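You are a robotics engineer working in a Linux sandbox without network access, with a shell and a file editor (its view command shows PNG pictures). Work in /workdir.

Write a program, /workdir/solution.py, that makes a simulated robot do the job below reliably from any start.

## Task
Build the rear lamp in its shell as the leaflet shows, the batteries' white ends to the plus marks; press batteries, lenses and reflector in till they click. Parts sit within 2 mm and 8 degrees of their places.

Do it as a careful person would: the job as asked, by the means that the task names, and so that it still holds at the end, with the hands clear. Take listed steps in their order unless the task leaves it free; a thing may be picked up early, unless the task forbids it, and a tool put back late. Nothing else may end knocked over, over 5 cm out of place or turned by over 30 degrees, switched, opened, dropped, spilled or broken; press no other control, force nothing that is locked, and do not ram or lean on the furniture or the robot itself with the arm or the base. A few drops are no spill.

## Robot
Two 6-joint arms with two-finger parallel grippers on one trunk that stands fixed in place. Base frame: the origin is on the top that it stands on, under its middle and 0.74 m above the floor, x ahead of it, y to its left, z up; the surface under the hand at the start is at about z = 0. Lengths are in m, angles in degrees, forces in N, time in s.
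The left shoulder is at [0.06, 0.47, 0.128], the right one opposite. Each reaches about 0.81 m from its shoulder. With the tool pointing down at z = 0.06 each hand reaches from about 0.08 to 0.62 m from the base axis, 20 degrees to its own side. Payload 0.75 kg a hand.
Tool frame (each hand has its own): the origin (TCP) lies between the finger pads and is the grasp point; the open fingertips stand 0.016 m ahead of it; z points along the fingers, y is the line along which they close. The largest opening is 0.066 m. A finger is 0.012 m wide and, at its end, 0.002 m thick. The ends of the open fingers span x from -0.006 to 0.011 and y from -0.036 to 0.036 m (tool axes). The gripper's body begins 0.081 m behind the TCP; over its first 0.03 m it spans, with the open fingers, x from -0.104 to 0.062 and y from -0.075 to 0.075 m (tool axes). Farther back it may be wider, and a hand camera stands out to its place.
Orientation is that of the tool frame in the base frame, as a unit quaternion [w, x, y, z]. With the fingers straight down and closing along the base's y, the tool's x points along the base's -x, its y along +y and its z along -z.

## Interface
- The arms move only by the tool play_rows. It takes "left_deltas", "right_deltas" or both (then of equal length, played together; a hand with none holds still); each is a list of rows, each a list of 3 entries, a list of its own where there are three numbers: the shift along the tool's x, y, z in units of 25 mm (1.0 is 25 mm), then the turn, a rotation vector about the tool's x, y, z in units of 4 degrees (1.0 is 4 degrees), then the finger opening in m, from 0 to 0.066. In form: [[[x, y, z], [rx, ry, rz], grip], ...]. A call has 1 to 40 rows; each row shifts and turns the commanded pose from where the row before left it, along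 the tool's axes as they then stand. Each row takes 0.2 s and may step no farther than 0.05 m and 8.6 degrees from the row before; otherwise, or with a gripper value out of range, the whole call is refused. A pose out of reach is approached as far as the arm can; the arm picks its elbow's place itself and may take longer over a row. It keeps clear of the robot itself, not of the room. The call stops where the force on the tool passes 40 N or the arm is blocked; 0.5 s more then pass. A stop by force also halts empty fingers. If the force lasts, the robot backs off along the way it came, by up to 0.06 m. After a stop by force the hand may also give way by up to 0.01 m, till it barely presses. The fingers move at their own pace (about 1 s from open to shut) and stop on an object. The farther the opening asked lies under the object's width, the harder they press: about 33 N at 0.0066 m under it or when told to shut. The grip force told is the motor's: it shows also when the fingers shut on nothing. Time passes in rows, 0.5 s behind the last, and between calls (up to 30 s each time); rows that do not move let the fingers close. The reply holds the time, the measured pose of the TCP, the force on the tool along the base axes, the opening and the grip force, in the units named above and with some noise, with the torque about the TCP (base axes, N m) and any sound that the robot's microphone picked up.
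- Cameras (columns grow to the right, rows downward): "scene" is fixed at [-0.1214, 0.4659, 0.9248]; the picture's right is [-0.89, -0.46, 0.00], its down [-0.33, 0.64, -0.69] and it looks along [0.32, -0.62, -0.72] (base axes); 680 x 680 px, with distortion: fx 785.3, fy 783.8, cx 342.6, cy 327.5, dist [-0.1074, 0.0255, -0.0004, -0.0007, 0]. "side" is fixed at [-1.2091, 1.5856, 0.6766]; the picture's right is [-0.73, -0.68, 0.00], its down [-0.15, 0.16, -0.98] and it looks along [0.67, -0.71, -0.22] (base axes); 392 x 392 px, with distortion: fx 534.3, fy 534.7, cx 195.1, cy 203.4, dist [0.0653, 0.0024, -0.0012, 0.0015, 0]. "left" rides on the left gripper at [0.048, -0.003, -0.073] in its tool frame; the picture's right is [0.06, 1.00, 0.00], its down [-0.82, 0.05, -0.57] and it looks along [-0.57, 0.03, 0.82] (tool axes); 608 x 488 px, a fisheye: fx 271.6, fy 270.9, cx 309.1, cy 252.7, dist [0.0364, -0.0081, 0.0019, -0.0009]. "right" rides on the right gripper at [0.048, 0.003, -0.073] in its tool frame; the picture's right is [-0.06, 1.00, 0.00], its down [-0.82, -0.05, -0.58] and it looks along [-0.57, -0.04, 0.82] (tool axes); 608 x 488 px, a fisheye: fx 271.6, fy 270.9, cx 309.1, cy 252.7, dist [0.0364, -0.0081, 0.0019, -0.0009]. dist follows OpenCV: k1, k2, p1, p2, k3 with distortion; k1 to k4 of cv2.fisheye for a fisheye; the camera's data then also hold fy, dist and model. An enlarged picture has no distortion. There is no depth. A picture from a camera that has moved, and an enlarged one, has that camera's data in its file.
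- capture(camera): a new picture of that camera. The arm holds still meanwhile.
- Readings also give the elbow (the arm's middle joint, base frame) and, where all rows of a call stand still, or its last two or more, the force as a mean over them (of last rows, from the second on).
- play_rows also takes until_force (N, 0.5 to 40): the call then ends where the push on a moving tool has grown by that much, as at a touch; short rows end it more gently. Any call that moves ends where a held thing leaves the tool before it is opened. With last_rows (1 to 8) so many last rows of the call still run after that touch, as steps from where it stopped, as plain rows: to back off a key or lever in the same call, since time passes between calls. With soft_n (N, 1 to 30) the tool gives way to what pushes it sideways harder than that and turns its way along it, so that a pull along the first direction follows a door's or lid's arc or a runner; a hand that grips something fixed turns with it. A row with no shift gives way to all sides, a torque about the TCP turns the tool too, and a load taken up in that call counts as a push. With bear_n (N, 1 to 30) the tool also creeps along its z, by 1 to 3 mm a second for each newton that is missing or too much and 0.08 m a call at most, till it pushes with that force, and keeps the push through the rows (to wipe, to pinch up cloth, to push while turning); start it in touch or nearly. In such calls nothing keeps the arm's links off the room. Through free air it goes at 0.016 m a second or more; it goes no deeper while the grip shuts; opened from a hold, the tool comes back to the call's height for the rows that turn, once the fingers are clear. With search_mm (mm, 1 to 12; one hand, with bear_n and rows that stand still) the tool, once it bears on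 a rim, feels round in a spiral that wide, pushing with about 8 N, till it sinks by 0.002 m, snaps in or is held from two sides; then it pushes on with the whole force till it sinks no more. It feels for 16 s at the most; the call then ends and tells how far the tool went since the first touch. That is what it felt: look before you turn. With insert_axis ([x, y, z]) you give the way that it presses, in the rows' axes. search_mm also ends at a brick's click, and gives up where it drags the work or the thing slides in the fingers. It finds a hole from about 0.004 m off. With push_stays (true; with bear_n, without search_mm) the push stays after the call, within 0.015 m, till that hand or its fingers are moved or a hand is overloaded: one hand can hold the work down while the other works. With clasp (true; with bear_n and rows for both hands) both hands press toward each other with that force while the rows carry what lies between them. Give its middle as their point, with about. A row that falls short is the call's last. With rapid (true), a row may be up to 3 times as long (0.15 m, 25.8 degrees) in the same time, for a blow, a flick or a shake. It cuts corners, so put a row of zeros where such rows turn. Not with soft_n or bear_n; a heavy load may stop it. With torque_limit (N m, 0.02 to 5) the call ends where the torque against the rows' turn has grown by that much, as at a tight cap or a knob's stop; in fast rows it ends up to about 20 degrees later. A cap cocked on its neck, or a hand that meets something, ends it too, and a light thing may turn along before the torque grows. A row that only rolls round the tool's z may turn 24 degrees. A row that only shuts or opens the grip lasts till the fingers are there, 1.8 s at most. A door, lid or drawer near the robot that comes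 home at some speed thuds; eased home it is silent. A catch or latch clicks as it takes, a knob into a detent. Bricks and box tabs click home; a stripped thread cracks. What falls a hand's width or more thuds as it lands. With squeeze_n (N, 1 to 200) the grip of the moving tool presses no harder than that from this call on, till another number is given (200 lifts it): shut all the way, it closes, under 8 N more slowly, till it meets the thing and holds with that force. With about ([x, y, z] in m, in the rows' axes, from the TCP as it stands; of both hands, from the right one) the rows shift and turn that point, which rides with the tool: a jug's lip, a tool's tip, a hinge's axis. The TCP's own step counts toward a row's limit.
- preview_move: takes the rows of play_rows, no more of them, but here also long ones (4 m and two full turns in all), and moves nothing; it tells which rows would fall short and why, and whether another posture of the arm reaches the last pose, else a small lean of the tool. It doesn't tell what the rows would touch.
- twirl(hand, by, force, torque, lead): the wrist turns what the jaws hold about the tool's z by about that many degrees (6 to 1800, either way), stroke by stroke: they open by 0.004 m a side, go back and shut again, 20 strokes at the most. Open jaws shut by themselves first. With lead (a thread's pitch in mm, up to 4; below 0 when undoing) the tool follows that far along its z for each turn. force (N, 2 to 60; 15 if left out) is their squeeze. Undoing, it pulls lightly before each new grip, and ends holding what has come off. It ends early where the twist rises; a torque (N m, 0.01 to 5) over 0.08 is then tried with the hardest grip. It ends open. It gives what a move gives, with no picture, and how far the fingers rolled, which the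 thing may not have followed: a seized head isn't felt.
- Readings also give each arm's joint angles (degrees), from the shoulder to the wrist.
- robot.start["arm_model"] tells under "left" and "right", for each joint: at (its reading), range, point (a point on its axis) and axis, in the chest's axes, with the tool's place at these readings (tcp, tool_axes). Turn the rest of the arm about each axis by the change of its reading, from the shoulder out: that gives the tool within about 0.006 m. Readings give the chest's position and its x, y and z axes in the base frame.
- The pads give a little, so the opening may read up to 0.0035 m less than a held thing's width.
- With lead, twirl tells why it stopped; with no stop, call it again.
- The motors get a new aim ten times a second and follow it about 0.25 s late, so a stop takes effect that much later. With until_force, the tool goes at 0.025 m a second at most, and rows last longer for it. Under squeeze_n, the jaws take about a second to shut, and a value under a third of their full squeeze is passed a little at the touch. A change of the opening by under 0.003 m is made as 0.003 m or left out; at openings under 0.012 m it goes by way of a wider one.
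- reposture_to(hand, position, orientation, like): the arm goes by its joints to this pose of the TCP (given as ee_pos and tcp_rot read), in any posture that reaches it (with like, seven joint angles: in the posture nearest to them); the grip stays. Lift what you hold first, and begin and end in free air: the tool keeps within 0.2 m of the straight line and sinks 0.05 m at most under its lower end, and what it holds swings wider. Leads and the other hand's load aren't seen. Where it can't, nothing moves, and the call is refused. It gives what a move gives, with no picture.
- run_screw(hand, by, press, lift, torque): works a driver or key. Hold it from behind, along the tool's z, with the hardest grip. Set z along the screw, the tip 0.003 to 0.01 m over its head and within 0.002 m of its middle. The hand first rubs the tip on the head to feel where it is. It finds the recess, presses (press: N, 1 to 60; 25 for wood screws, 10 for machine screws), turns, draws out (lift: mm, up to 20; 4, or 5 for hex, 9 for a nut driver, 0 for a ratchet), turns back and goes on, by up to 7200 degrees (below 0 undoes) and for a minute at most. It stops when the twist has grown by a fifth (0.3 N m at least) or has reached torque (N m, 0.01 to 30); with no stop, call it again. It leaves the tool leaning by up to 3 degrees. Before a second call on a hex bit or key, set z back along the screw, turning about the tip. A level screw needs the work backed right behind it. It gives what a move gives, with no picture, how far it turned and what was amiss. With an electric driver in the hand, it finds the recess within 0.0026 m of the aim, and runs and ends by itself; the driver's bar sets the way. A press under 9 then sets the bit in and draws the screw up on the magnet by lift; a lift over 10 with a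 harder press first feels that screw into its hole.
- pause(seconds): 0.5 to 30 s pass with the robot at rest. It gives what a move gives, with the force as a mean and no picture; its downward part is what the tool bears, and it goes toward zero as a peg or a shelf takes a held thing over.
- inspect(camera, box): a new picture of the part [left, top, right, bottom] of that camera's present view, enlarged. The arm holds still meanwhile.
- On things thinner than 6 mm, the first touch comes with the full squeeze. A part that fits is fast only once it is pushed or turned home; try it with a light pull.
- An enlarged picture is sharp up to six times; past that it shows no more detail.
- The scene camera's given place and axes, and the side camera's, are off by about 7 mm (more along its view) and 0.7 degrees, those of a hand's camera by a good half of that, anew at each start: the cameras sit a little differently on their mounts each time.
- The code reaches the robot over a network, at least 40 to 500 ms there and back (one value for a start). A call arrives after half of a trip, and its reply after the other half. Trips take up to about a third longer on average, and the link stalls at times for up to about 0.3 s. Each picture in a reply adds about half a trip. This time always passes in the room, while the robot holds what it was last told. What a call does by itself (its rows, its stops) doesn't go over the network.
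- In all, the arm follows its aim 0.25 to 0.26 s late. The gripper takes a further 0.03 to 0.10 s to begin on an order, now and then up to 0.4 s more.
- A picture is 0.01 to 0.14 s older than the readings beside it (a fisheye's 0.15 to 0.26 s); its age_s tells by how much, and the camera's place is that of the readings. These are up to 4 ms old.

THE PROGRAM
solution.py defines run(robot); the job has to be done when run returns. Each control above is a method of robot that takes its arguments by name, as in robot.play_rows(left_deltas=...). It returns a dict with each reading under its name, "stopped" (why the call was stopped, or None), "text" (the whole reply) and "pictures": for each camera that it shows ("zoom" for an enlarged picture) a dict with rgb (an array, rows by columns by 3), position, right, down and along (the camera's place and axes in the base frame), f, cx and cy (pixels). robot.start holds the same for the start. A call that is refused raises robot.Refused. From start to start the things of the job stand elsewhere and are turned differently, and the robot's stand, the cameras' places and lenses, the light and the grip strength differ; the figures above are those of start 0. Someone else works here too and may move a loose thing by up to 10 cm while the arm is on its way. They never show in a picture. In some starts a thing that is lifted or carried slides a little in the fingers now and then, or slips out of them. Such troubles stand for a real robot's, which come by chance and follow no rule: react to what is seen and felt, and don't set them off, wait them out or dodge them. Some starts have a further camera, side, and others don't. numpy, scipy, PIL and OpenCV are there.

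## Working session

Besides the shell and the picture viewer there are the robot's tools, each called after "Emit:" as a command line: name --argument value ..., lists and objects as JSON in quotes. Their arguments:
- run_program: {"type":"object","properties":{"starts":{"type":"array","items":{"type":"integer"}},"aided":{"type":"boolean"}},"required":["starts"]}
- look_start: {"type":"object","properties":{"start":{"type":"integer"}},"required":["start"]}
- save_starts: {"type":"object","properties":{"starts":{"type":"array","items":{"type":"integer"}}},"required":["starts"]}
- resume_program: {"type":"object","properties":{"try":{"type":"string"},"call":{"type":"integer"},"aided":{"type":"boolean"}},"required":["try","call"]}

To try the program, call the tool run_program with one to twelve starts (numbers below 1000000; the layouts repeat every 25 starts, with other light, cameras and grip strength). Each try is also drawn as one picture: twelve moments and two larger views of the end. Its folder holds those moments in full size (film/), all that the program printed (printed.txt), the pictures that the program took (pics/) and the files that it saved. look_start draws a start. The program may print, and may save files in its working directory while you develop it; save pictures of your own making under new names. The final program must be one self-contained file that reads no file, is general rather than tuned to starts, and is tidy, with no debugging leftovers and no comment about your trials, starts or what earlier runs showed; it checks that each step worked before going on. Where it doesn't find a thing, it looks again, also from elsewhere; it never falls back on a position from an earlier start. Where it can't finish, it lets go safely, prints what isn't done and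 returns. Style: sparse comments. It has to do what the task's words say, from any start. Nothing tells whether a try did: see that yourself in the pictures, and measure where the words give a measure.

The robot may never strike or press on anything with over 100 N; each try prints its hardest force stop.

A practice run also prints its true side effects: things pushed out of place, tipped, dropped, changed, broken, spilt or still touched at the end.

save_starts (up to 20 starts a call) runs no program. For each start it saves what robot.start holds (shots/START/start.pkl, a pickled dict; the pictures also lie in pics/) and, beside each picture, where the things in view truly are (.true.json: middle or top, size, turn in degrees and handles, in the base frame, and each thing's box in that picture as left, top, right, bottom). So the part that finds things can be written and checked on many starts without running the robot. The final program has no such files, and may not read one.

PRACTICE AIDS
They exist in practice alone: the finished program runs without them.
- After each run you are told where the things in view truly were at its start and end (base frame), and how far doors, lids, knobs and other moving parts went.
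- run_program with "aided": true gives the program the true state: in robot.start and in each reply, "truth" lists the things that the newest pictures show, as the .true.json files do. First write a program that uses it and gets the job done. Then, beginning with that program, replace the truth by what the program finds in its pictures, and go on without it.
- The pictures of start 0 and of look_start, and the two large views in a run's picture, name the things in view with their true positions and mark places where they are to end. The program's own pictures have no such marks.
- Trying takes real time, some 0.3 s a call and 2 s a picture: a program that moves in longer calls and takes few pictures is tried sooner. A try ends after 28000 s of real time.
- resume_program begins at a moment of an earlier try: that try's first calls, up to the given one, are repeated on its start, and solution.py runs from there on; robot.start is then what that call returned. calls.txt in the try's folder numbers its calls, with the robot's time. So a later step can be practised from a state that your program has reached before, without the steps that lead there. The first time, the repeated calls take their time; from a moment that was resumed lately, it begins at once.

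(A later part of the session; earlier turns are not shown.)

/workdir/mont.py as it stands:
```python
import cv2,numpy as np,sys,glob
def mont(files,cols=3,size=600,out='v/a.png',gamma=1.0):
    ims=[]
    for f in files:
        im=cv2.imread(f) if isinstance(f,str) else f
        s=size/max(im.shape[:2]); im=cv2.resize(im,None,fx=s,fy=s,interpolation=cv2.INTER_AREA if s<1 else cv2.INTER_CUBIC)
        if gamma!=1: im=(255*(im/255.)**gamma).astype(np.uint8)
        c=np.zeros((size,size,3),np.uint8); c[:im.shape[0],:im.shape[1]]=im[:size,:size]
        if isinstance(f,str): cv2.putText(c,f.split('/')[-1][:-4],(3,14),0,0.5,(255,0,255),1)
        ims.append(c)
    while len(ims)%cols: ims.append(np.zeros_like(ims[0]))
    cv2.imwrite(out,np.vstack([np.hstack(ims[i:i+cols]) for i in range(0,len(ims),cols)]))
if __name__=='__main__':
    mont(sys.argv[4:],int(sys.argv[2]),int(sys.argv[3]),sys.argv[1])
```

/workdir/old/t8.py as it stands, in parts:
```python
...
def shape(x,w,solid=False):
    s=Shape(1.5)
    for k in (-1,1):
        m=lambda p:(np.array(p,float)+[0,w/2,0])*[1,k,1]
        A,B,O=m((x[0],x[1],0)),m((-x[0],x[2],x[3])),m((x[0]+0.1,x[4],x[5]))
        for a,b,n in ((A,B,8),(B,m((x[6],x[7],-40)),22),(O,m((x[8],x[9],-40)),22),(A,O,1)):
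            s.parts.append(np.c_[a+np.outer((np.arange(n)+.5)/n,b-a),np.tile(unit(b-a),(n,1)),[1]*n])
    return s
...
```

View /workdir/v/a.png

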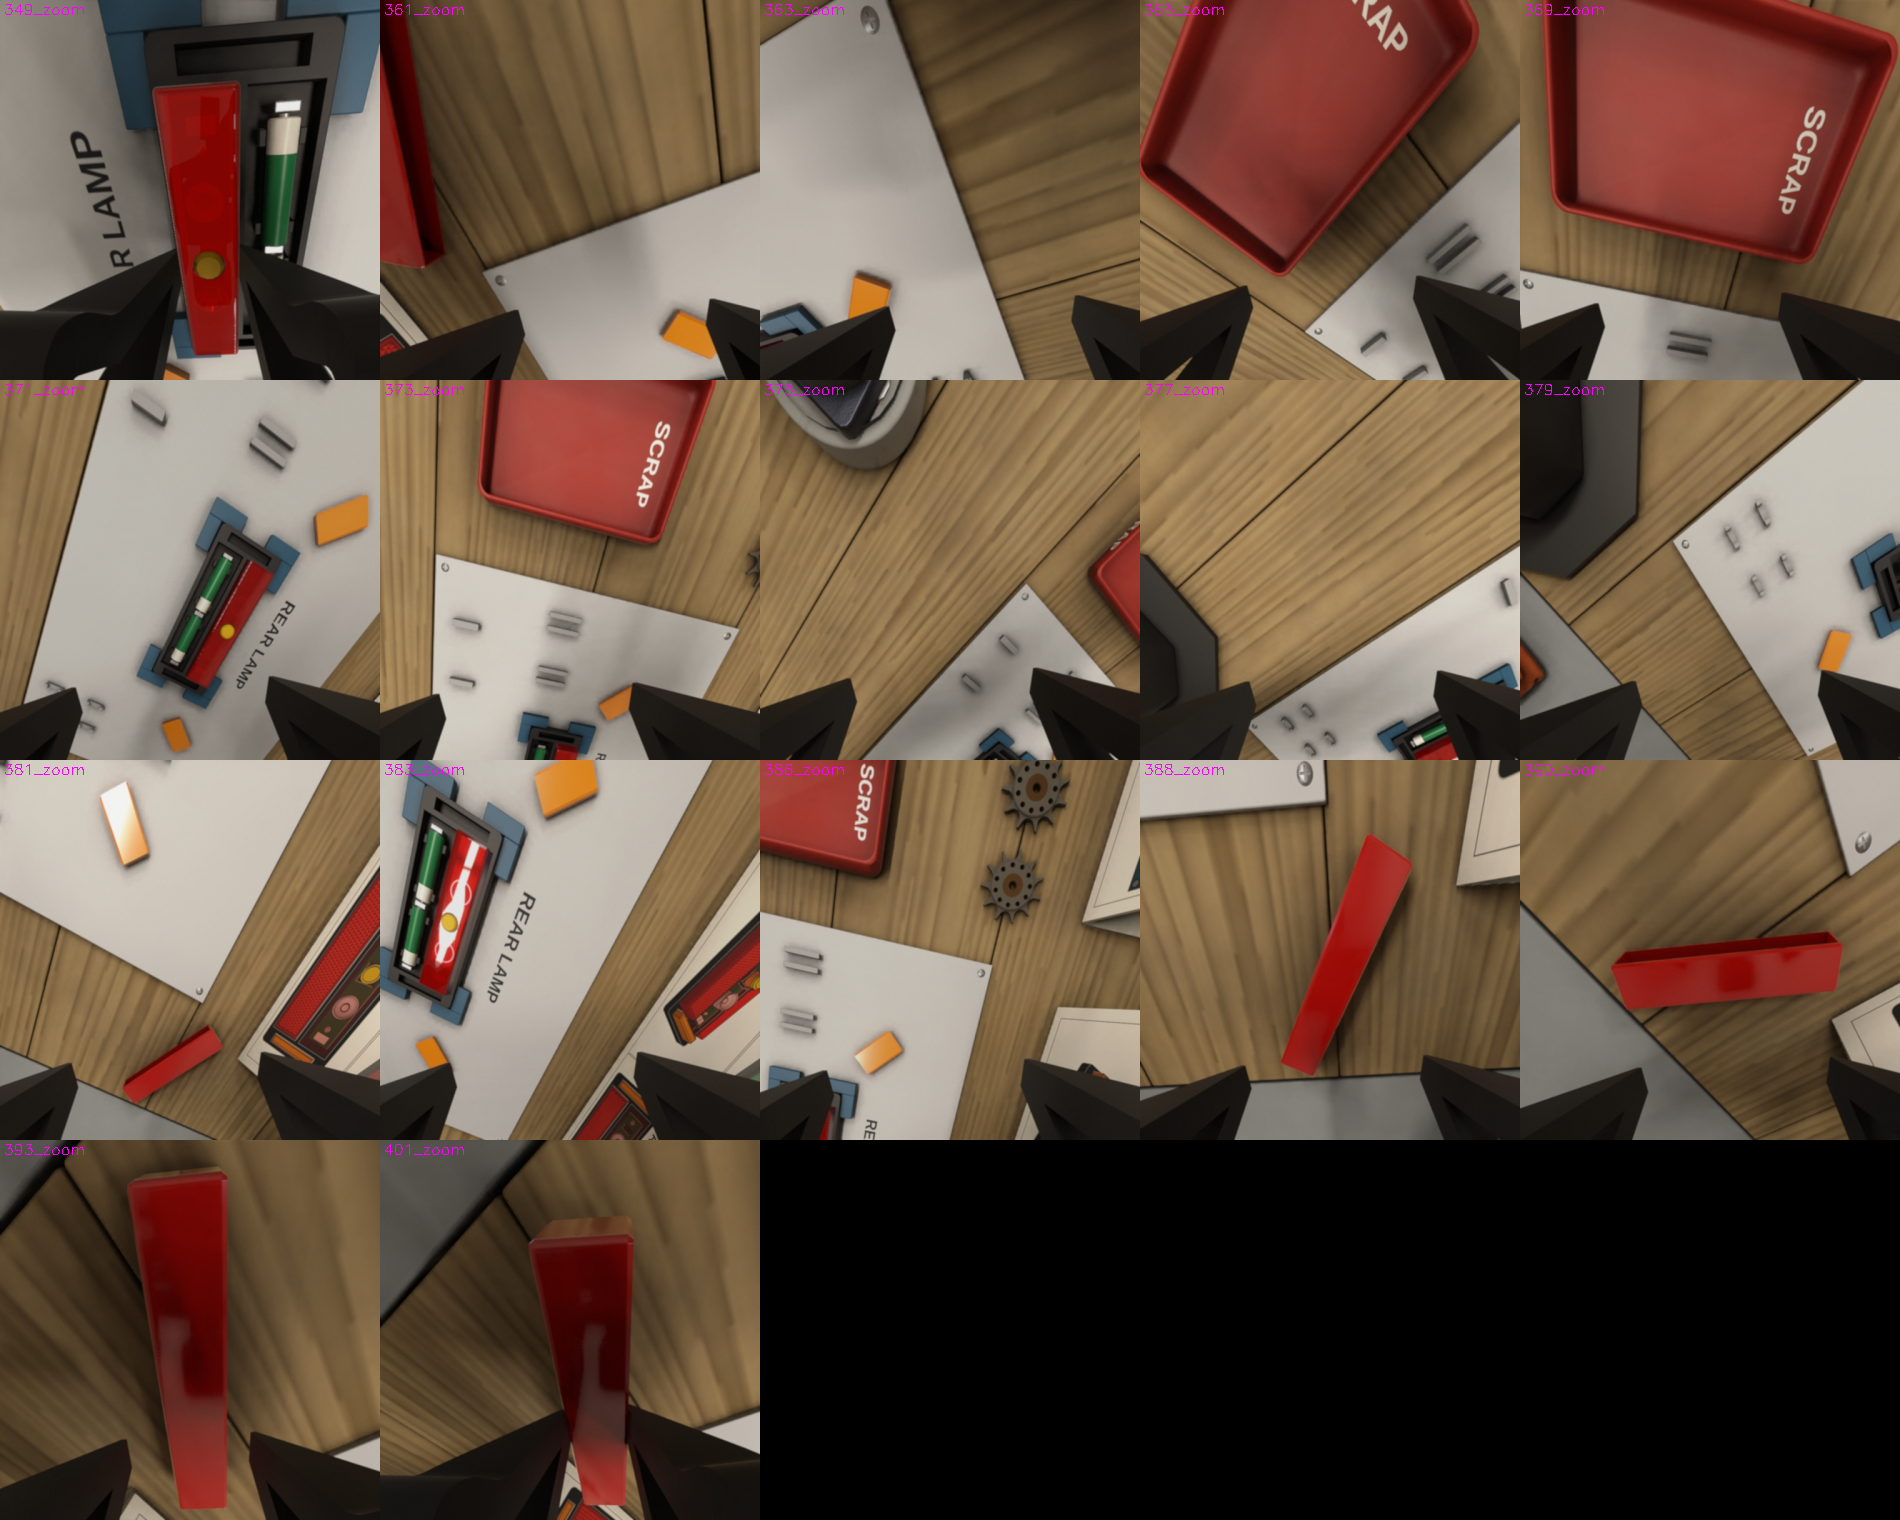

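```bash
cd /workdir; R=runs/045_start116/pics; ls $R | grep zoom.png | cut -d_ -f1 | awk '$1>560' | tr '\n' ' '; python3 mont.py v/a.png 5 380 $(ls $R/*zoom.png | awk -F/ '{n=substr($4,1,3)+0} (n>=560 && n<=600) || (n>=735 && n<=830)' | head -20); cat src/g_find.py
```

```text
566 586 588 591 597 599 600 604 605 626 627 630 631 650 651 655 656 678 679 682 683 704 705 708 709 731 732 735 736 764 767 769 771 773 775 777 779 782 784 786 789 798 800 801 807 808 820 827 842 844 847 849 851 854 860 862 881 884 890 892 893 900 901 913 919 920 932 933 935 937 940 947 949 950 955 956 968 974 975 991 992 

# ---------------------------------------------------------------- finding things in a picture

class Sheet:
    """A view as it would look from straight above, true at one height, with a pixel for each mm."""

    def __init__(self, view, height, white=np.ones(3), half=180):
        eye = view.camera[:3, 3]
        along = view.camera[:3, :3] @ unit(np.r_[np.array(view.rgb.shape[1::-1]) / 2 - view.centre, view.f])
        corner = (eye + along * (height - eye[2]) / min(along[2], -0.3))[:2] - half
        self.height, self.view = height, view
        self.points = np.dstack(np.mgrid[:2 * half, :2 * half, :1][..., 0]) + np.r_[corner, height]
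        self.uv = view.pixels(carry(inv(view.camera), self.points)).astype(np.float32)
        self.seen = view.inside(self.uv, 1)
        shrink = max(view.f / norm(eye - self.points[half, half]) * 0.35, 0.5)
        smooth = cv2.GaussianBlur(view.rgb, (0, 0), shrink)
        self.rgb = cv2.remap(smooth, self.uv, None, cv2.INTER_LINEAR, borderMode=cv2.BORDER_REPLICATE) / white
        self.level = np.log(self.rgb + 10).astype(np.float32)

    def blank(self, corners):
        """Leaves out what a body with these corners covers."""
        mask = np.zeros(self.view.rgb.shape[:2], np.uint8)
        uv = self.view.pixels(carry(inv(self.view.camera), corners))
        cv2.fillConvexPoly(mask, cv2.convexHull(np.clip(uv, -5000, 5000).astype(np.int32)), 1)
        self.seen &= cv2.remap(mask, self.uv, None, cv2.INTER_NEAREST) == 0

    def match(self, layers, size, yaws):
        """The best response to a turned stencil, and its turn. layers: pairs of a map and its weights over u, v."""
        x, y = np.mgrid[-size:size + 1, -size:size + 1]
        responses = []
        for yaw in np.radians(yaws):
            u, v = x * np.cos(yaw) + y * np.sin(yaw), y * np.cos(yaw) - x * np.sin(yaw)
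            responses.append(sum(cv2.filter2D((layer * self.seen).astype(np.float32), -1, weights(u, v).astype(np.float32),
                                              borderType=cv2.BORDER_CONSTANT) for layer, weights in layers))
        return np.max(responses, 0), np.array(yaws)[np.argmax(responses, 0)]

    def peaks(self, response, yaw, least, spacing, count):
        """The strength, place and turn of the best responses."""
        found = np.argwhere((response == ndimage.maximum_filter(response, 2 * spacing + 1)) & (response > least) & self.seen)
        found = sorted(map(tuple, found), key=lambda at: -response[at])[:count]
        return [(response[at], self.points[at], yaw[at]) for at in found]


def mean_over(mask):
    return mask / mask.sum()


def spot_shell(view):
    """Where a dark box stands between four blue corners, or None."""
    sheet = Sheet(view, 10)
    r, g, b = np.moveaxis(sheet.level, 2, 0)
    blue, dark = ramp(b - r, 0.2, 0.4), ramp(np.percentile(g[sheet.seen], 80) - g, 0.5, 0.9) * ramp(r - b, 0.4, 0.25)

    def corners(u, v):
        return mean_over((abs(u) < 41) & (abs(v) < 80) & (abs(u) > 12) & (abs(v) > 45) & ((abs(u) > 29) | (abs(v) > 68)))

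    def box(u, v):
        return mean_over((abs(u) < 27) & (abs(v) < 66))

    layers = [(blue, lambda u, v: corners(u, v) - box(u, v)), (dark, lambda u, v: box(u, v) / 2)]
    for _, place, yaw in sheet.peaks(*sheet.match(layers, 92, range(-90, 90, 4)), 0.7, 30, 1):
        note('spot', _, place, yaw)  #D
        return pose(place * (1, 1, 0.4), turn(Z, yaw))


def facing(view, shell):
    """Turns the shell's pose so that the pocket with the contacts and the lettering is at -x."""
    floor = np.array([(x, y, 4) for x in np.arange(-18, -9.0) for y in np.arange(-52, 53.0)])
    contrast = []
    for side in (1, -1):
        uv = view.pixels(carry(inv(view.camera) @ shell, floor * (side, 1, 1))).astype(np.float32)
        contrast.append(cv2.remap(view.rgb, uv[None], None, cv2.INTER_LINEAR).std())
    note('facing', np.array(contrast))  #D
    return shell if contrast[0] > contrast[1] else shell @ pose(R=turn(Z, 180))


def mat_white(view, shell):
    """The colour that the white mat has in this camera."""
    sheet = Sheet(view, shell[2, 3])
    near = sheet.rgb[sheet.seen & (norm(sheet.points - shell[:3, 3], axis=2) < 125)]
    white = np.median(near[near.sum(1) > np.median(near.sum(1))], 0)
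    return white / white.mean()


def colour_map(level, colour):
    r, g, b = np.moveaxis(level, -1, 0)
    if colour == 'green':
        return ramp(g - r, 0.1, 0.35) * ramp(g - b, 0, 0.12)
    if colour == 'red':
        return ramp(r - g, 0.25, 0.6) * ramp(g - b - 0.6 * (r - g), 0.15, -0.1)
    if colour == 'yellow':
        return ramp(g - b, 0.5, 0.85) * ramp(r - g, 0.4, 0.28)
    return ramp(r - g, 0.22, 0.33) * ramp(g - b, 0.2, 0.4) * ramp(r - g, 0.9, 0.7)


def slopes(sheet):
    """Edge strength from 0 to 1, with twice the edge's direction as its phase."""
    gx, gy = (cv2.Sobel(sheet.level.mean(2), cv2.CV_32F, *d, scale=1 / 8) for d in ((1, 0), (0, 1)))
    return (gy + 1j * gx) ** 2 / (gx ** 2 + gy ** 2 + 0.03 ** 2)


def rings(sheet):
    """How much each point looks like the middle of a cup's rim or of the lens's hole."""
    def ring(u, v):
        return mean_over(abs(np.hypot(u, v) - 7.4) < 1.5) * np.exp(2j * np.arctan2(v, u))

    slope = slopes(sheet)
    return sheet.match([(slope.real, lambda u, v: ring(u, v).real), (slope.imag, lambda u, v: ring(u, v).imag)], 10, [0])[0]


def patch_stencil(long, wide):
    def stencil(u, v):
        out = np.maximum(abs(u) - long, abs(v) - wide)
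        return mean_over(out < 0) - mean_over((out > 3) & (out < 8))
    return stencil


def spots(sheet, kind, thorough):
    """The strength, place and turn of what may be a part of this kind."""
    long, wide = kind.patch
    if kind.colour:
        response, yaw = sheet.match([(colour_map(sheet.level, kind.colour), patch_stencil(long, wide))], long + 9,
                                    range(0, 180, 6 if long > wide else 180))
        return sheet.peaks(response, yaw, 0.3, wide + 4, 4)
    response, yaw = sheet.match([(abs(slopes(sheet)), patch_stencil(long, wide))], long + 9, [0])
    return sheet.peaks(np.maximum(rings(sheet), response * thorough), yaw, 0.25, 8, 6)


def fitness(sheet, kind, place):
    """The lens has a hole and the reflector has none; a cup stands on bare ground, unlike a wheel's hub."""
    distance = np.where(sheet.seen, norm((sheet.points - place)[..., :2], axis=2), np.inf)
    if kind.colour == 'red':
        hole = ramp(rings(sheet)[distance < 10].max(initial=0), 0.35, 0.6)
        return max(hole if kind is LENS else 1 - hole, 0.2)
    near, far = (sheet.level[abs(distance - r) < 3].mean(1) for r in (14.5, 30))
    if kind is CUP and len(near) and len(far):
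        return max(ramp(np.median(near) - np.median(far), -0.3, -0.14), 0.2)
    return 1.0


def resting(kind, up, place, yaw):
    """A part that lies over that place with this direction up and its length turned by yaw."""
    T = pose(R=turn(Z, yaw) @ (turn(X, 180) if up[2] < 0 else swing(up, Z)))
    T = shifted(T, place - carry(T, kind.middle))
    return shifted(T, Z * (place[2] - kind.bottom(T)))


def lying_doubt(kind, T, shift, tilt, yaw):
    """The doubt about a part that lies on the table; it tilts about its top, which is best seen."""
    top = kind.middle + T[2, :3] * (kind.high - kind.low) / 2
    doubts = doubt((shift, shift, min(shift, 3), tilt, tilt, yaw), pose(top, T[:3, :3].T))
    doubts[5] *= not kind.round
    return doubts


def oddness(kind, T):
    """What it takes to believe that a part lies otherwise than usual."""
    up = T[2, 2]
    return 0.0 if abs(up - kind.rests[0][2]) < 0.5 else 0.14 if up < -0.5 and kind.round else 0.07


def slide(kind, view, found, doubts, covers):
    """Tries the fit of a red part farther along its length, since glare can pass for its ends."""
    T, least = found[0], found[1] + 0.05
    for x in range(-28, 29, 4) if kind.colour == 'red' else ():
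        other = fit(kind.shape, view, T @ pose(x * X), doubts, covers, 1000)
        if other[1] > least:
            note('  SLID', x, other[1], found[1])  #D
            found, least = other, other[1]
    return found


def recognise(view, kind, place, yaw, ground, covers, thorough):
    """The different ways that a part may lie at a spot, the best first."""
    eye, found = view.camera[:3, 3], []
    for k, up in enumerate(kind.rests if thorough else kind.rests[:1]):
        rolled = kind.round and k == 1
        for more in range(0, 360, 30) if rolled else (0,) if kind.fold <= 180 and up[2] else (0, 180):
            T = resting(kind, up, np.r_[place[:2], ground], yaw + more)
            middle = carry(T, kind.middle)
            patch = eye + (place - eye) * (middle[2] - eye[2]) / (place[2] - eye[2])
            T = shifted(T, patch - middle + 5.5 * T[:3, 2] * (kind is BATTERY))
            for shift, tilt in ((4, 5), (0.7, 3)) if kind.long else ((2.5, 6), (0.4, 9), (0.3, 2)):
                doubts = lying_doubt(kind, T, shift, tilt, 4 * shift if rolled else 1 + shift)
                T, score = fit(kind.shape, view, T, doubts, covers, int(800 * (1 + shift)))
            T, score = slide(kind, view, (T, score), lying_doubt(kind, T, 1.5, 2, 2), covers)
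            found.append(Part(kind, T, score - oddness(kind, T)))
    ways = []
    for part in by_merit(found):
        if all(angle(part.T[:3, 2], way.T[:3, 2]) > 40 or kind is BOARD for way in ways):
            ways.append(part)
    return ways


def polish(kind, view, T, covers):
    """Fits a lying part again from many guesses near T, since it may lean on something."""
    best = fit(kind.shape, view, T, lying_doubt(kind, T, 1.5, 2, 2), covers, 3000)
    T, least = best[0], best[1] + 0.03
    spread = lying_doubt(kind, T, 4, 4, 0) if kind.long else lying_doubt(kind, T, 0.3, 12, 0)
    for d in np.random.default_rng(0).normal(size=(16, 6)):
        guess = T @ twist(spread @ d)
        found = fit(kind.shape, view, guess, lying_doubt(kind, guess, 2 if kind.long else 0.6, 4, 1), covers, 1000)
        if found[1] > least:
            best, least = found, found[1]
    return slide(kind, view, best, lying_doubt(kind, T, 1.5, 2, 2), covers)


def by_merit(parts):
    return sorted(parts, key=lambda part: -part.merit)


def sift(found):
    """The likeliest few of each kind, each once. What lies within a larger part is likely a piece of that."""
    kept = []
    for kind in KINDS:
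        larger, same = [p for p in kept if p.merit > 0.4 and not kind.long], []
        for part in (p for p in found if p.kind is kind):
            part.merit *= 0.3 if any(p.distance(part.middle) < 2 for p in larger) else 1
        for part in by_merit(p for p in found if p.kind is kind and p.merit > 0.08):
            if len(same) < 6 and all(p.distance(part.middle) > 2 for p in same):
                same.append(part)
        kept += same
    return kept


def free_spots(view, shell, white, room):
    """Bare places on the mat with that much room all round, the roomiest first."""
    sheet = Sheet(view, shell[2, 3], white)
    r, g, b = np.moveaxis(sheet.level, 2, 0)
    bare = sheet.seen & (abs(slopes(sheet)) < 0.5) & (abs(r - b) < 0.2) & (g > np.percentile(g[sheet.seen], 90) - 0.7)
    gap = ndimage.distance_transform_edt(bare)
    return [place for _, place, _ in sheet.peaks(gap, gap, room, 25, 1)]
```

View /workdir/v/a.png

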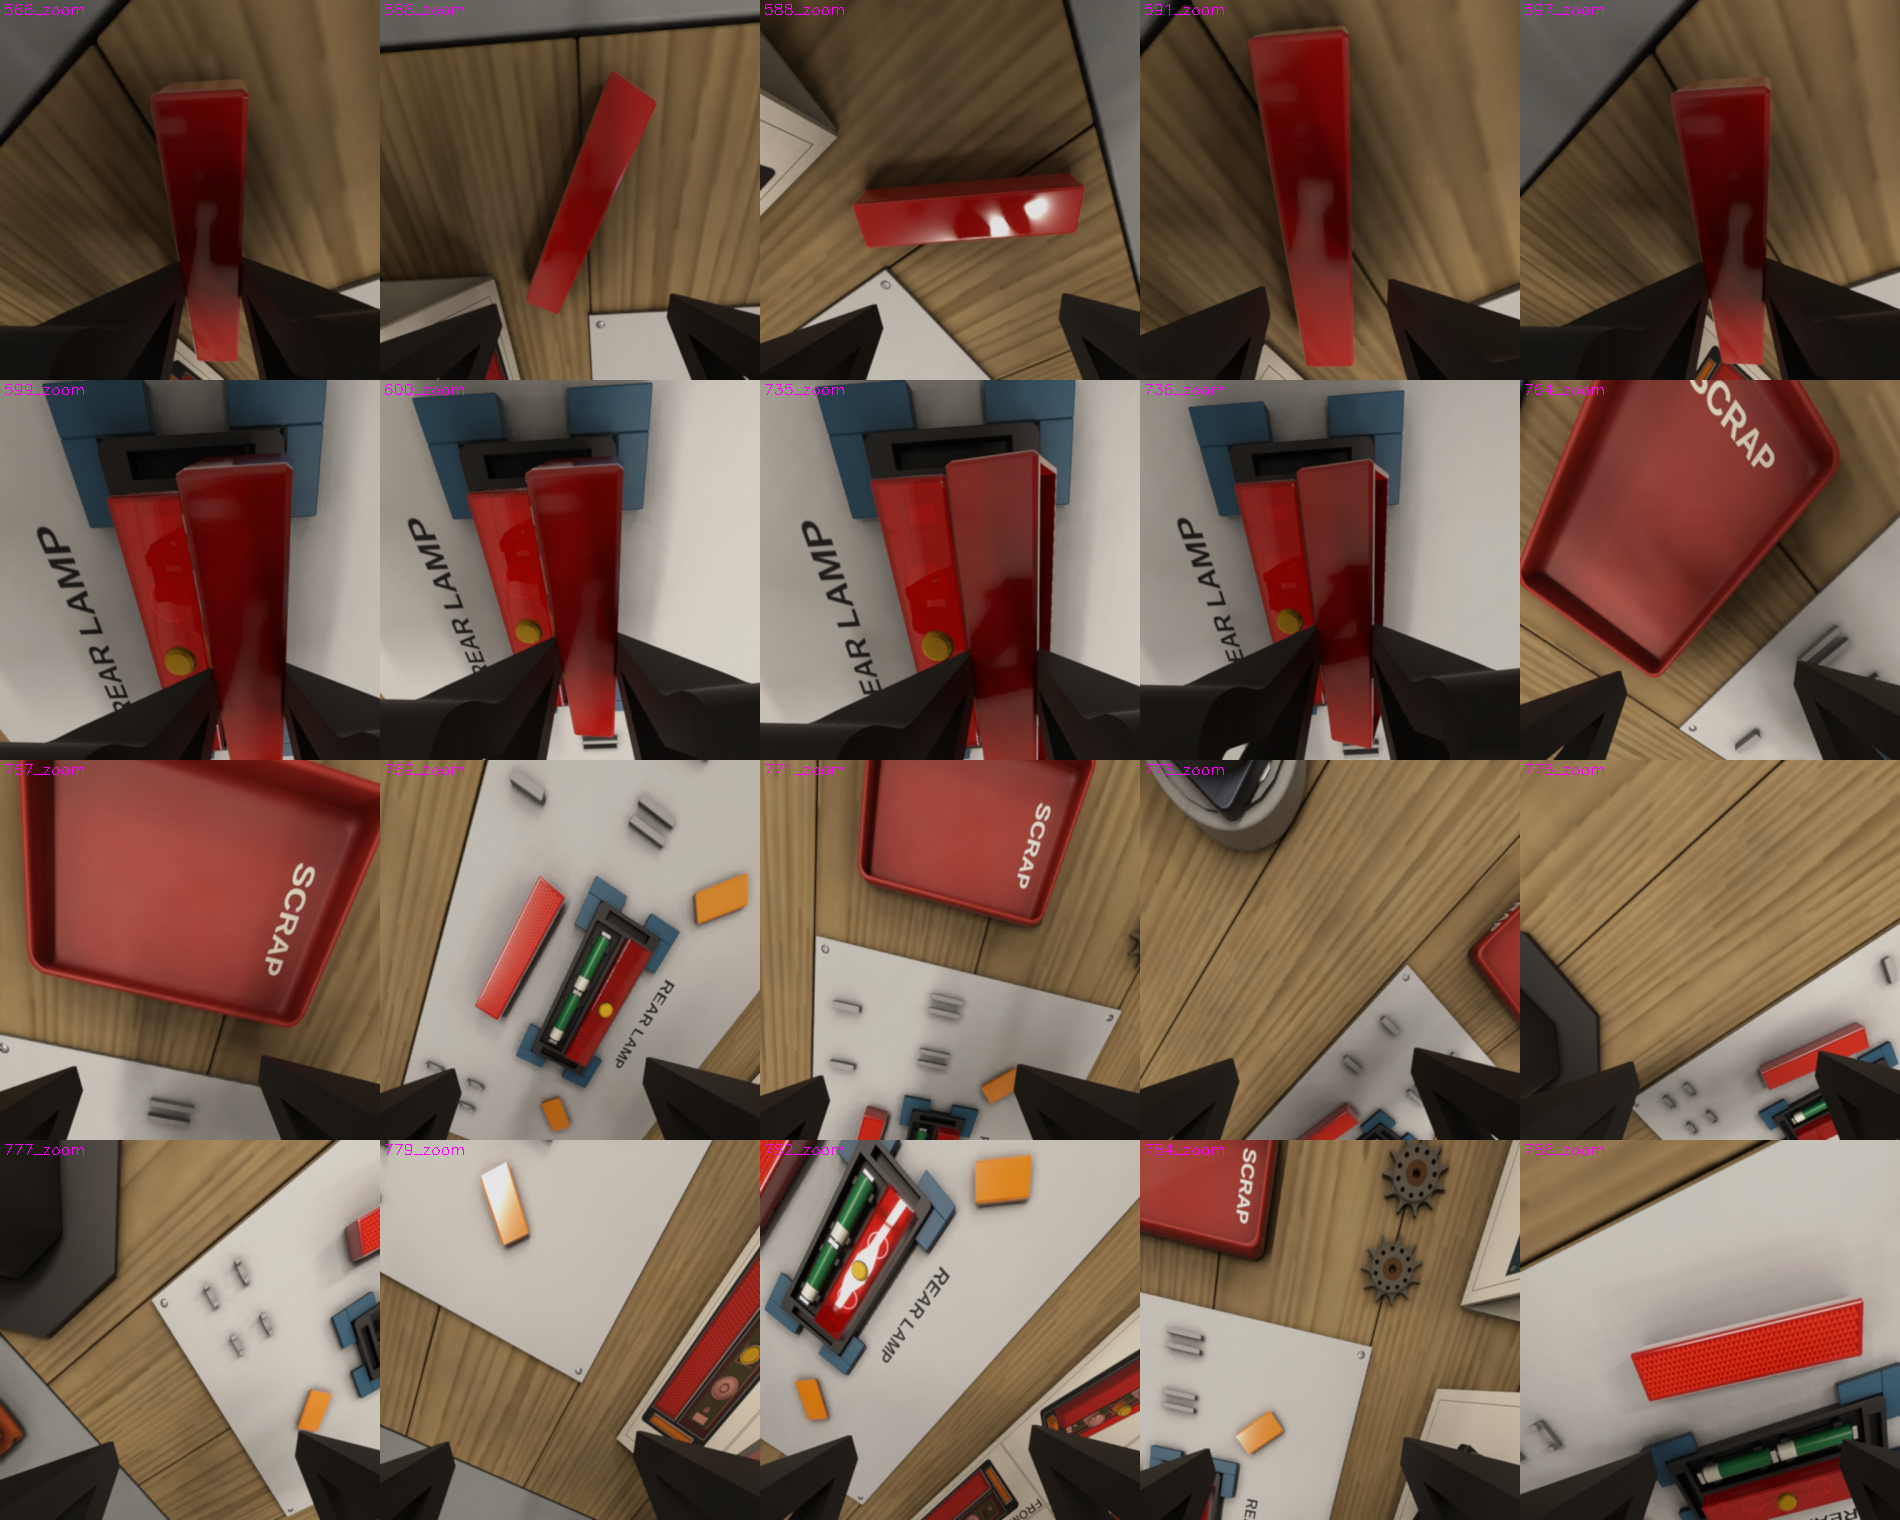

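```bash
cd /workdir; ls runs/045_start116/film; sed -n 300,322p runs/045_start116/calls.txt | tr '\n' ';'; cat > solution.py <<'E'
def run(robot):
    r = robot.capture(camera='scene')
    for t in r['truth']:
        if t['name'] in ('reflector',):
            print(t)
E
```

```text
00_0s.png
01_66s.png
02_107s.png
03_175s.png
04_277s.png
05_440s.png
06_609s.png
07_841s.png
08_1035s.png
09_1277s.png
10_1493s.png
11_1833s.png
300 587.2 s play_rows;301 589.3 s play_rows;302 591.5 s play_rows;303 593.6 s play_rows;304 595.8 s play_rows;305 597.6 s play_rows;306 598.0 s inspect;307 600.7 s play_rows;308 602.8 s play_rows;309 604.8 s play_rows;310 606.7 s play_rows;311 608.6 s play_rows;312 610.5 s play_rows;313 612.1 s play_rows;314 614.4 s play_rows;315 616.3 s play_rows;316 619.5 s play_rows;317 619.9 s inspect;318 624.8 s play_rows;319 625.2 s inspect;320 631.2 s play_rows;321 631.6 s inspect;322 642.3 s play_rows;
```

Emit:
resume_program --try "045_start116" --call 315 --aided true

```text
start 116: the program ran to its end; ended at 617 s after 1 calls; force stops 0; side effects: none; picture: runs/048_start116/film.png
truly, at the start (base frame, m): circuit board middle [0.069, -0.196, 0.006], turned -139.0 degrees; mirror cup middle [0.431, -0.029, 0.009], turned 103.0 degrees; mirror cup middle [0.258, -0.224, 0.009], turned 92.0 degrees; lamp button middle [0.322, -0.109, 0.01], turned -97.0 degrees; battery middle [0.297, -0.352, 0.009], turned -102.0 degrees; side lens middle [0.387, -0.097, 0.007], turned -44.0 degrees; battery middle [0.262, -0.355, 0.014], turned -90.0 degrees; side lens middle [0.358, -0.334, 0.007], turned 47.0 degrees; lamp lens middle [0.133, -0.047, 0.011], turned 3.0 degrees; reflector middle [0.388, -0.423, 0.014], turned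 -125.0 degrees; new jockey wheel middle [0.238, 0.355, 0.015], turned -90.0 degrees; cage plate middle [0.44, 0.222, 0.014], turned -90.0 degrees; new jockey wheel middle [0.238, 0.27, 0.015], turned -90.0 degrees; leaflet middle [0.629, 0.25, 0.133], turned -90.0 degrees; thumb nut middle [0.277, 0.188, 0.013], turned -90.0 degrees; lamp shell middle [0.33, -0.21, 0.012], turned -90.0 degrees
truly, at the end (base frame, m): circuit board middle [0.344, -0.21, 0.018], turned -90.0 degrees; mirror cup middle [0.345, -0.188, 0.019], turned 149.0 degrees; lamp button middle [0.345, -0.21, 0.027], turned 127.0 degrees; battery middle [0.317, -0.234, 0.017], turned -90.0 degrees; side lens middle [0.387, -0.097, 0.007], turned -44.0 degrees; battery middle [0.317, -0.185, 0.016], turned -90.0 degrees; side lens middle [0.358, -0.334, 0.007], turned 47.0 degrees; lamp lens middle [0.344, -0.21, 0.018], turned 90.0 degrees; reflector middle [0.47, -0.482, 0.012], turned -119.0 degrees; lamp shell middle [0.331, -0.21, 0.012], turned -90.0 degrees; new jockey wheel middle [0.238, 0.355, 0.015], turned -90.0 degrees; leaflet middle [0.629, -0.237, 0.133], turned -91.0 degrees; worn jockey wheel middle [0.47, 0.053, 0.003], turned -90.0 degrees; scrap tray middle [0.295, 0.082, 0.011], turned -90.0 degrees; cage plate middle [0.44, 0.222, 0.014], turned -90.0 degrees; new jockey wheel middle [0.238, 0.27, 0.015], turned -90.0 degrees
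{'name': 'reflector', 'centre': [0.47, -0.482, 0.012], 'size': [0.109, 0.024, 0.022], 'yaw': -119.0, 'tilt': 90, 'foot_top_z': [0.0, 0.024]}
```

```bash
cd /workdir; python3 - <<'E'
import cv2,numpy as np,glob
fs=sorted(glob.glob('runs/045_start116/film/*.png'))[:8]
ims=[]
for f in fs:
    im=cv2.imread(f); h=im.shape[0]; c=im[int(.3*h):int(.65*h),int(.25*h):int(.6*h)]; c=cv2.resize(c,(460,460),interpolation=cv2.INTER_CUBIC); cv2.putText(c,f.split('/')[-1],(4,18),0,.6,(255,0,255),2); ims.append(c)
cv2.imwrite('v/a.png',np.vstack([np.hstack(ims[:4]),np.hstack(ims[4:])]))
E
cat harness.py; cat src/d_kin.py
```

```text
import pickle,numpy as np,solution as S
from solution import *
class Fake:
    def __init__(s,n=0): s.start=pickle.load(open(f'shots/{n}/start.pkl','rb'))
    def preview_move(s,**k): return {'text':'ok'}
S.note=lambda *a:None
def job(n=0,shell=(335,-215)):
    j=Job(Fake(n)); j.body.fixture=pose((*shell,4)); j.plan.fixed=[Box(j.body.fixture,(x-a,y-b,0),(x+a,y+b,top),2) for x,y,a,b,top in BLOCKS]
    return j


# ---------------------------------------------------------------- kinematics

class Chain:
    """An arm's six joints as the robot's model gives them. Works on stacks of postures, too."""

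    def __init__(self, start, side):
        model = start['arm_model'][side]
        self.used = [j for j, (low, high) in enumerate(model['range']) if high > low]
        chest = np.array(start['chest position'])
        self.axes = unit(np.array(model['axis'])[self.used])
        self.points = 1000 * (np.array(model['point'])[self.used] + chest)
        self.at, self.limits = np.array(model['at'])[self.used], np.array(model['range'])[self.used]
        self.tool = pose(1000 * (np.array(model['tcp']) + chest), rigid(np.array(model['tool_axes']).T))
        self.screws = np.zeros((6, 4, 4))
        self.screws[:, :3, :3] = np.cross(np.eye(3), self.axes[:, None])
        self.screws[:, :3, 3] = np.cross(self.points, self.axes)

    def links(self, q):
        t = np.radians(q - self.at)[..., None, None]
        links = np.eye(4) + np.sin(t) * self.screws + (1 - np.cos(t)) * (self.screws @ self.screws)
        for j in range(1, 6):
            links[..., j, :, :] = links[..., j - 1, :, :] @ links[..., j, :, :]
        return links

    def forward(self, q):
        return self.links(q)[..., 5, :, :] @ self.tool

    def jacobian(self, q, point):
        links = self.links(q)
        axes = (links[..., :3, :3] @ self.axes[..., None])[..., 0]
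        points = (links[..., :3, :3] @ self.points[..., None])[..., 0] + links[..., :3, 3]
        return np.concatenate([np.radians(np.cross(axes, point[..., None, :] - points)), axes], -1).swapaxes(-1, -2)

    def solve(self, T, q):
        """The postures near q that reach T, and whether they do."""
        for _ in range(30):
            now = self.forward(q)
            miss = apart(T, now)
            if abs(miss).max() < 0.005:
                break
            J = self.jacobian(q, now[..., :3, 3])
            Jt = J.swapaxes(-1, -2)
            step = np.linalg.solve(Jt @ J + 1e-3 * np.eye(6), Jt @ miss[..., None])[..., 0]
            q = q + step * 20 / np.maximum(abs(step).max(-1, keepdims=True), 20)
        return q, abs(miss).max(-1) < 0.05

    def reach(self, T):
        """The elbow-up postures that reach T, and how far they keep from the joints' limits and the straight wrist."""
        q = np.tile(READY, T.shape[:-2] + (1,))
        out = T[..., :3, 3] - 200 * T[..., :3, 2] - self.points[0]
        q[..., 0] = np.degrees(np.arctan2(out[..., 1], out[..., 0]))
        q[..., 5] = rotvec(self.forward(q)[..., :3, :3].swapaxes(-1, -2) @ T[..., :3, :3])[..., 2]
        q, reached = self.solve(T, q)
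        q = wrap(q)
        room = np.minimum(q - self.limits[:, 0], self.limits[:, 1] - q).min(-1)
        return q, np.where(reached, np.minimum(room, np.minimum(q[..., 4] - 15, q[..., 2] - 18)), -90)


class Body:
    """The arm as it truly is: joint offsets, camera mount and the fixture's place, from views of the shell in it."""

    DOUBT = np.array([2.5] * 6 + [3, 3, 7, 0.8, 0.8, 0.8] + [40, 40, 2, 0.2, 0.2, 10])

    def __init__(self, joints, mount):
        self.chain, self.given_mount, self.mount = joints, mount, mount
        self.offset, self.views = np.zeros(6), []
        self.fixture = self.first_seen = None
        self.fingers = inv(mount) @ pose(FINGERTIPS)

    def camera(self, q):
        return self.chain.forward(q + self.offset) @ self.mount

    def grip(self, q):
        return self.camera(q) @ self.fingers

    def reach(self, G):
        q, room = self.chain.reach(G @ inv(self.mount @ self.fingers))
        return q - self.offset, room

    def solve(self, G, q):
        q, reached = self.chain.solve(G @ inv(self.mount @ self.fingers), q + self.offset)
        return q - self.offset, reached

    def learn(self, q, seen):
        """Takes in a view: the shell's pose in the camera's frame at the posture q."""
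        self.views.append((q, seen))
        qs, seen = (np.array(column) for column in zip(*self.views))

        def misses(x):
            x = x * self.DOUBT
            found = self.chain.forward(qs + x[:6]) @ self.given_mount @ twist(x[6:12]) @ seen
            miss = apart(found, self.first_seen @ twist(x[12:])) / np.repeat([0.5, 0.25], 3)
            return np.r_[(miss / (1 + (miss ** 2).mean(1, keepdims=True) / 9) ** 0.25).ravel(), x / self.DOUBT]

        x = least_squares(misses, np.zeros(18), method='lm').x * self.DOUBT
        self.offset, self.mount = x[:6], self.given_mount @ twist(x[6:12])
        self.fixture = self.first_seen @ twist(x[12:])
```

View /workdir/v/a.png

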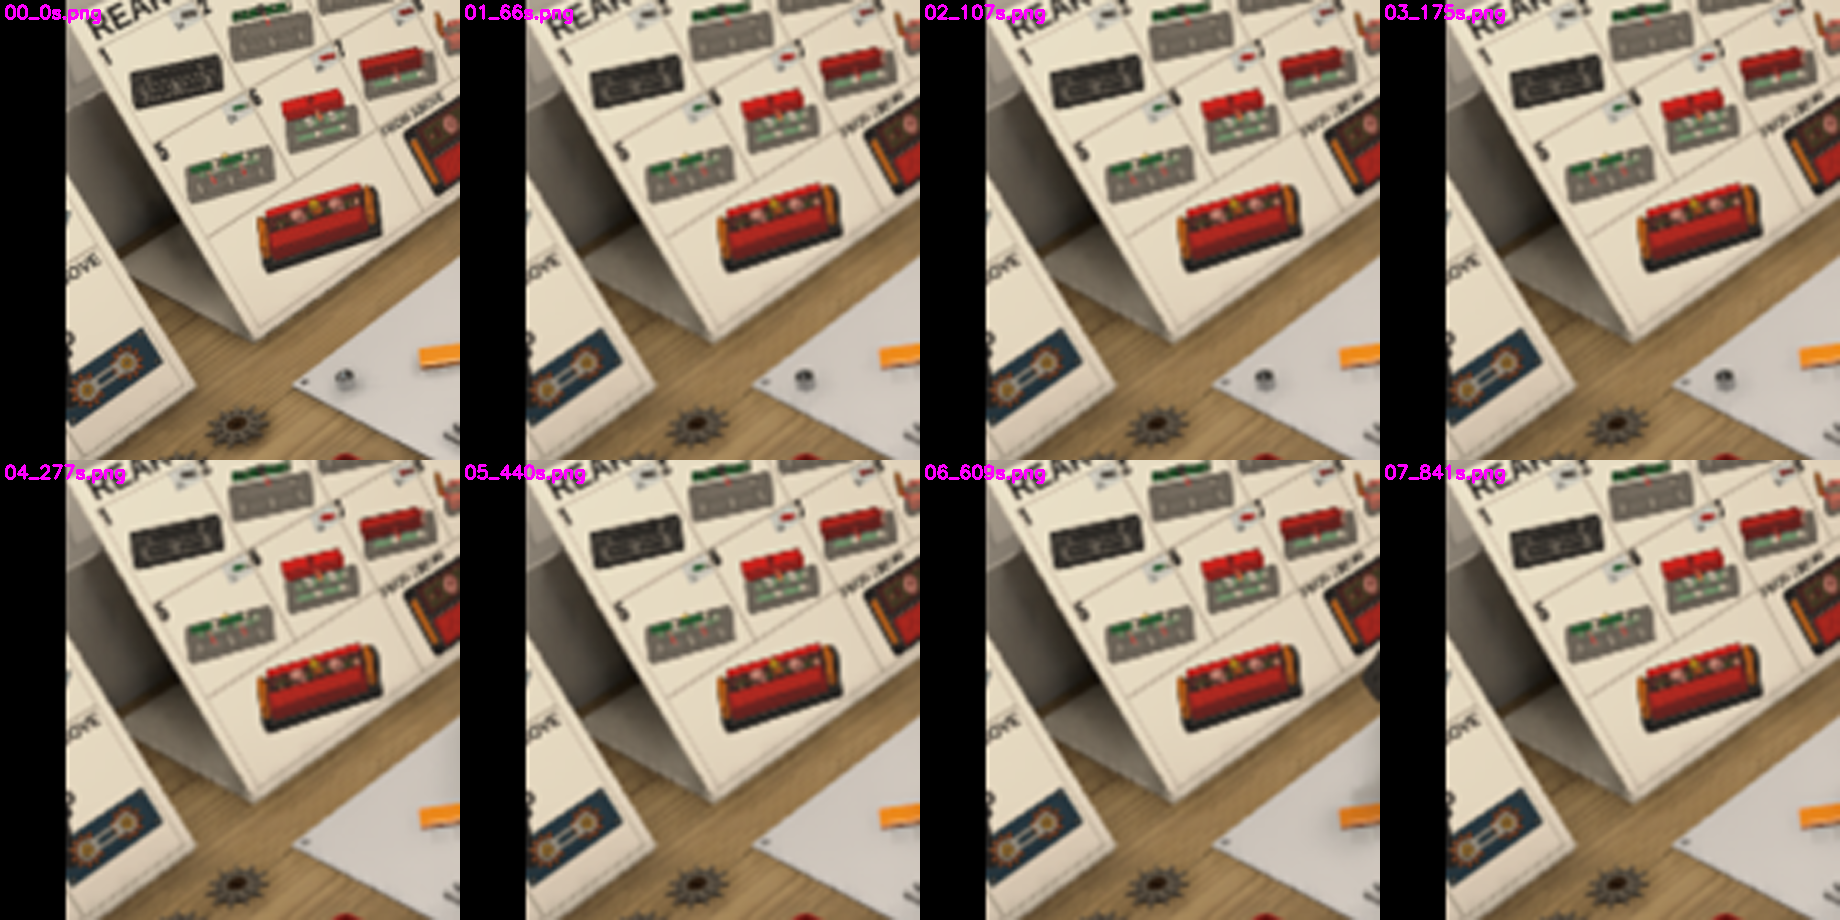

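```bash
cd /workdir; python3 - <<'E'
import cv2,numpy as np,glob
fs=sorted(glob.glob('runs/045_start116/film/*.png'))[:8]
ims=[]
for f in fs:
    im=cv2.imread(f); h,w=im.shape[:2]; x0=(w-h)//2; c=im[int(.28*h):int(.68*h),x0+int(.25*h):x0+int(.65*h)]; c=cv2.resize(c,(460,460),interpolation=cv2.INTER_CUBIC); cv2.putText(c,f.split('/')[-1],(4,18),0,.6,(255,0,255),2); ims.append(c)
cv2.imwrite('v/a.png',np.vstack([np.hstack(ims[:4]),np.hstack(ims[4:])]))
E
```

```text
(no output)
```

View /workdir/v/a.png

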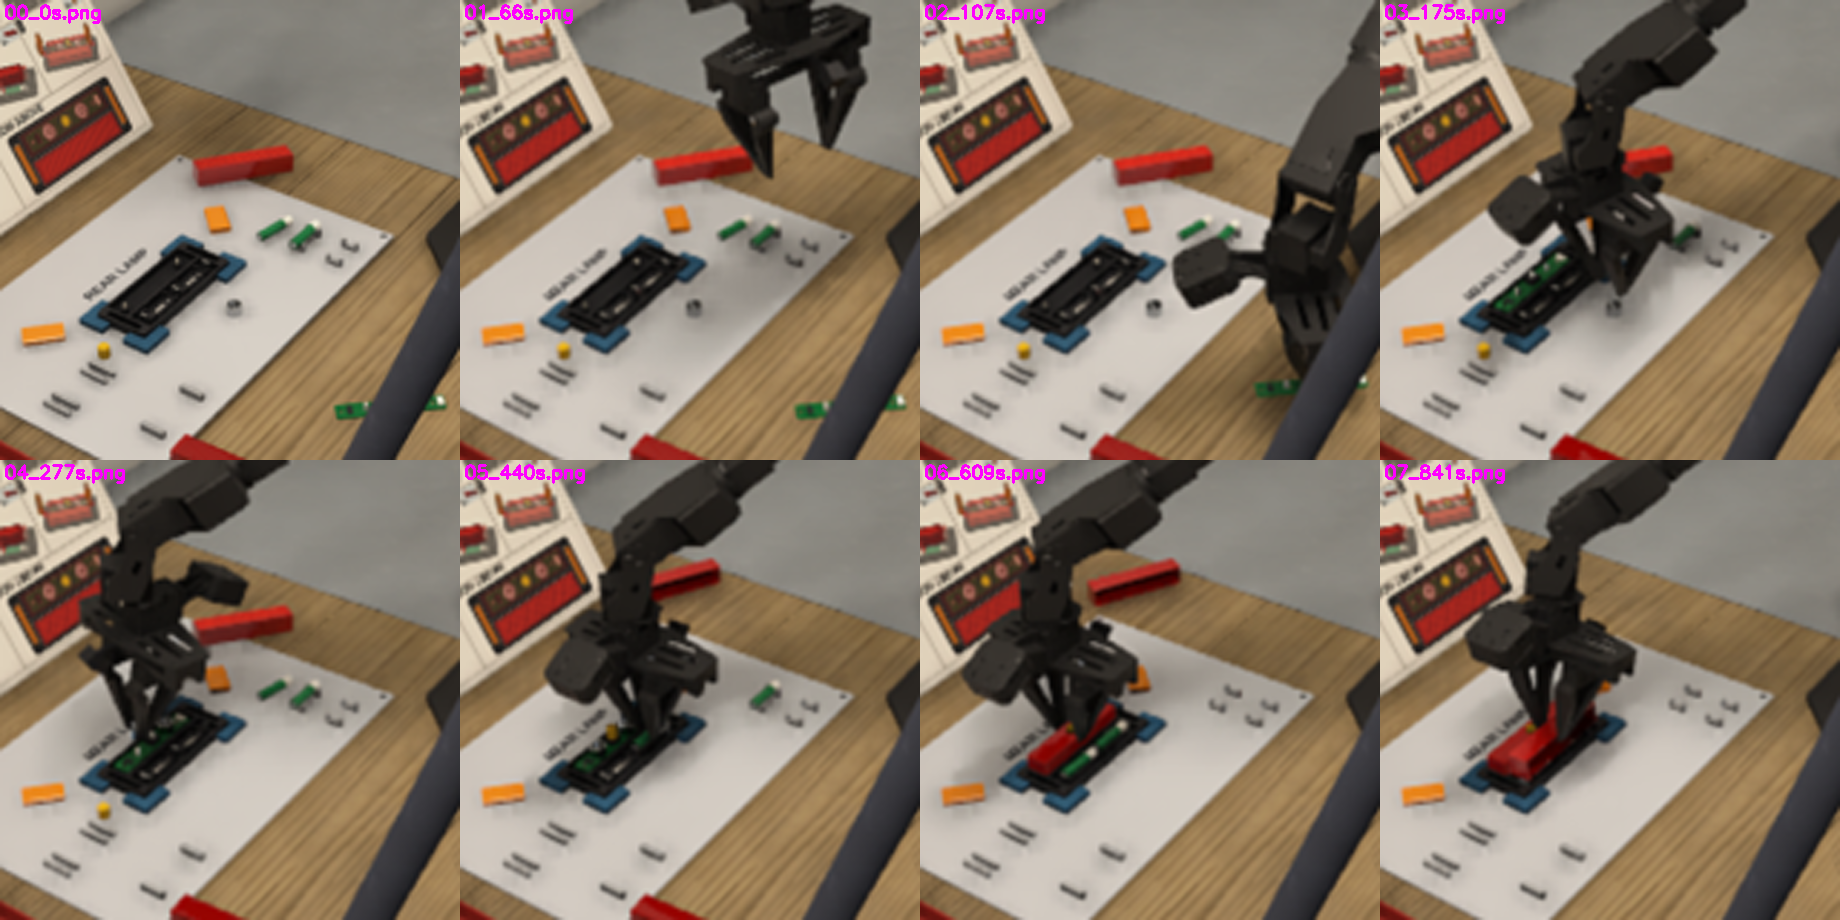

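```bash
cd /workdir; paste <(grep inspect runs/045_start116/calls.txt | awk '{print $1,$2}') /tmp/b | awk '$2>277 && $2<445 {print $3":"$1":"$2}' | tr '\n' ' '; R=runs/045_start116/pics; python3 mont.py v/a.png 8 240 $(paste <(grep inspect runs/045_start116/calls.txt | awk '{print $1,$2}') /tmp/b | awk -v R=$R '$2>277 && $2<445 {print R"/"$3"_zoom.png"}')
```

```text
164:134:286.2 165:135:286.9 174:143:302.2 182:150:317.8 184:152:320.4 185:153:321.1 187:155:324.1 191:158:333.7 196:163:342.6 198:165:349.2 199:166:349.9 206:172:360.9 207:173:361.6 215:180:375.2 222:187:388.3 224:189:391.1 225:190:391.8 228:192:395.2 230:194:400.0 233:197:404.2 241:204:416.9 243:206:420.5 244:207:421.2 247:210:426.1 248:211:426.8 
```

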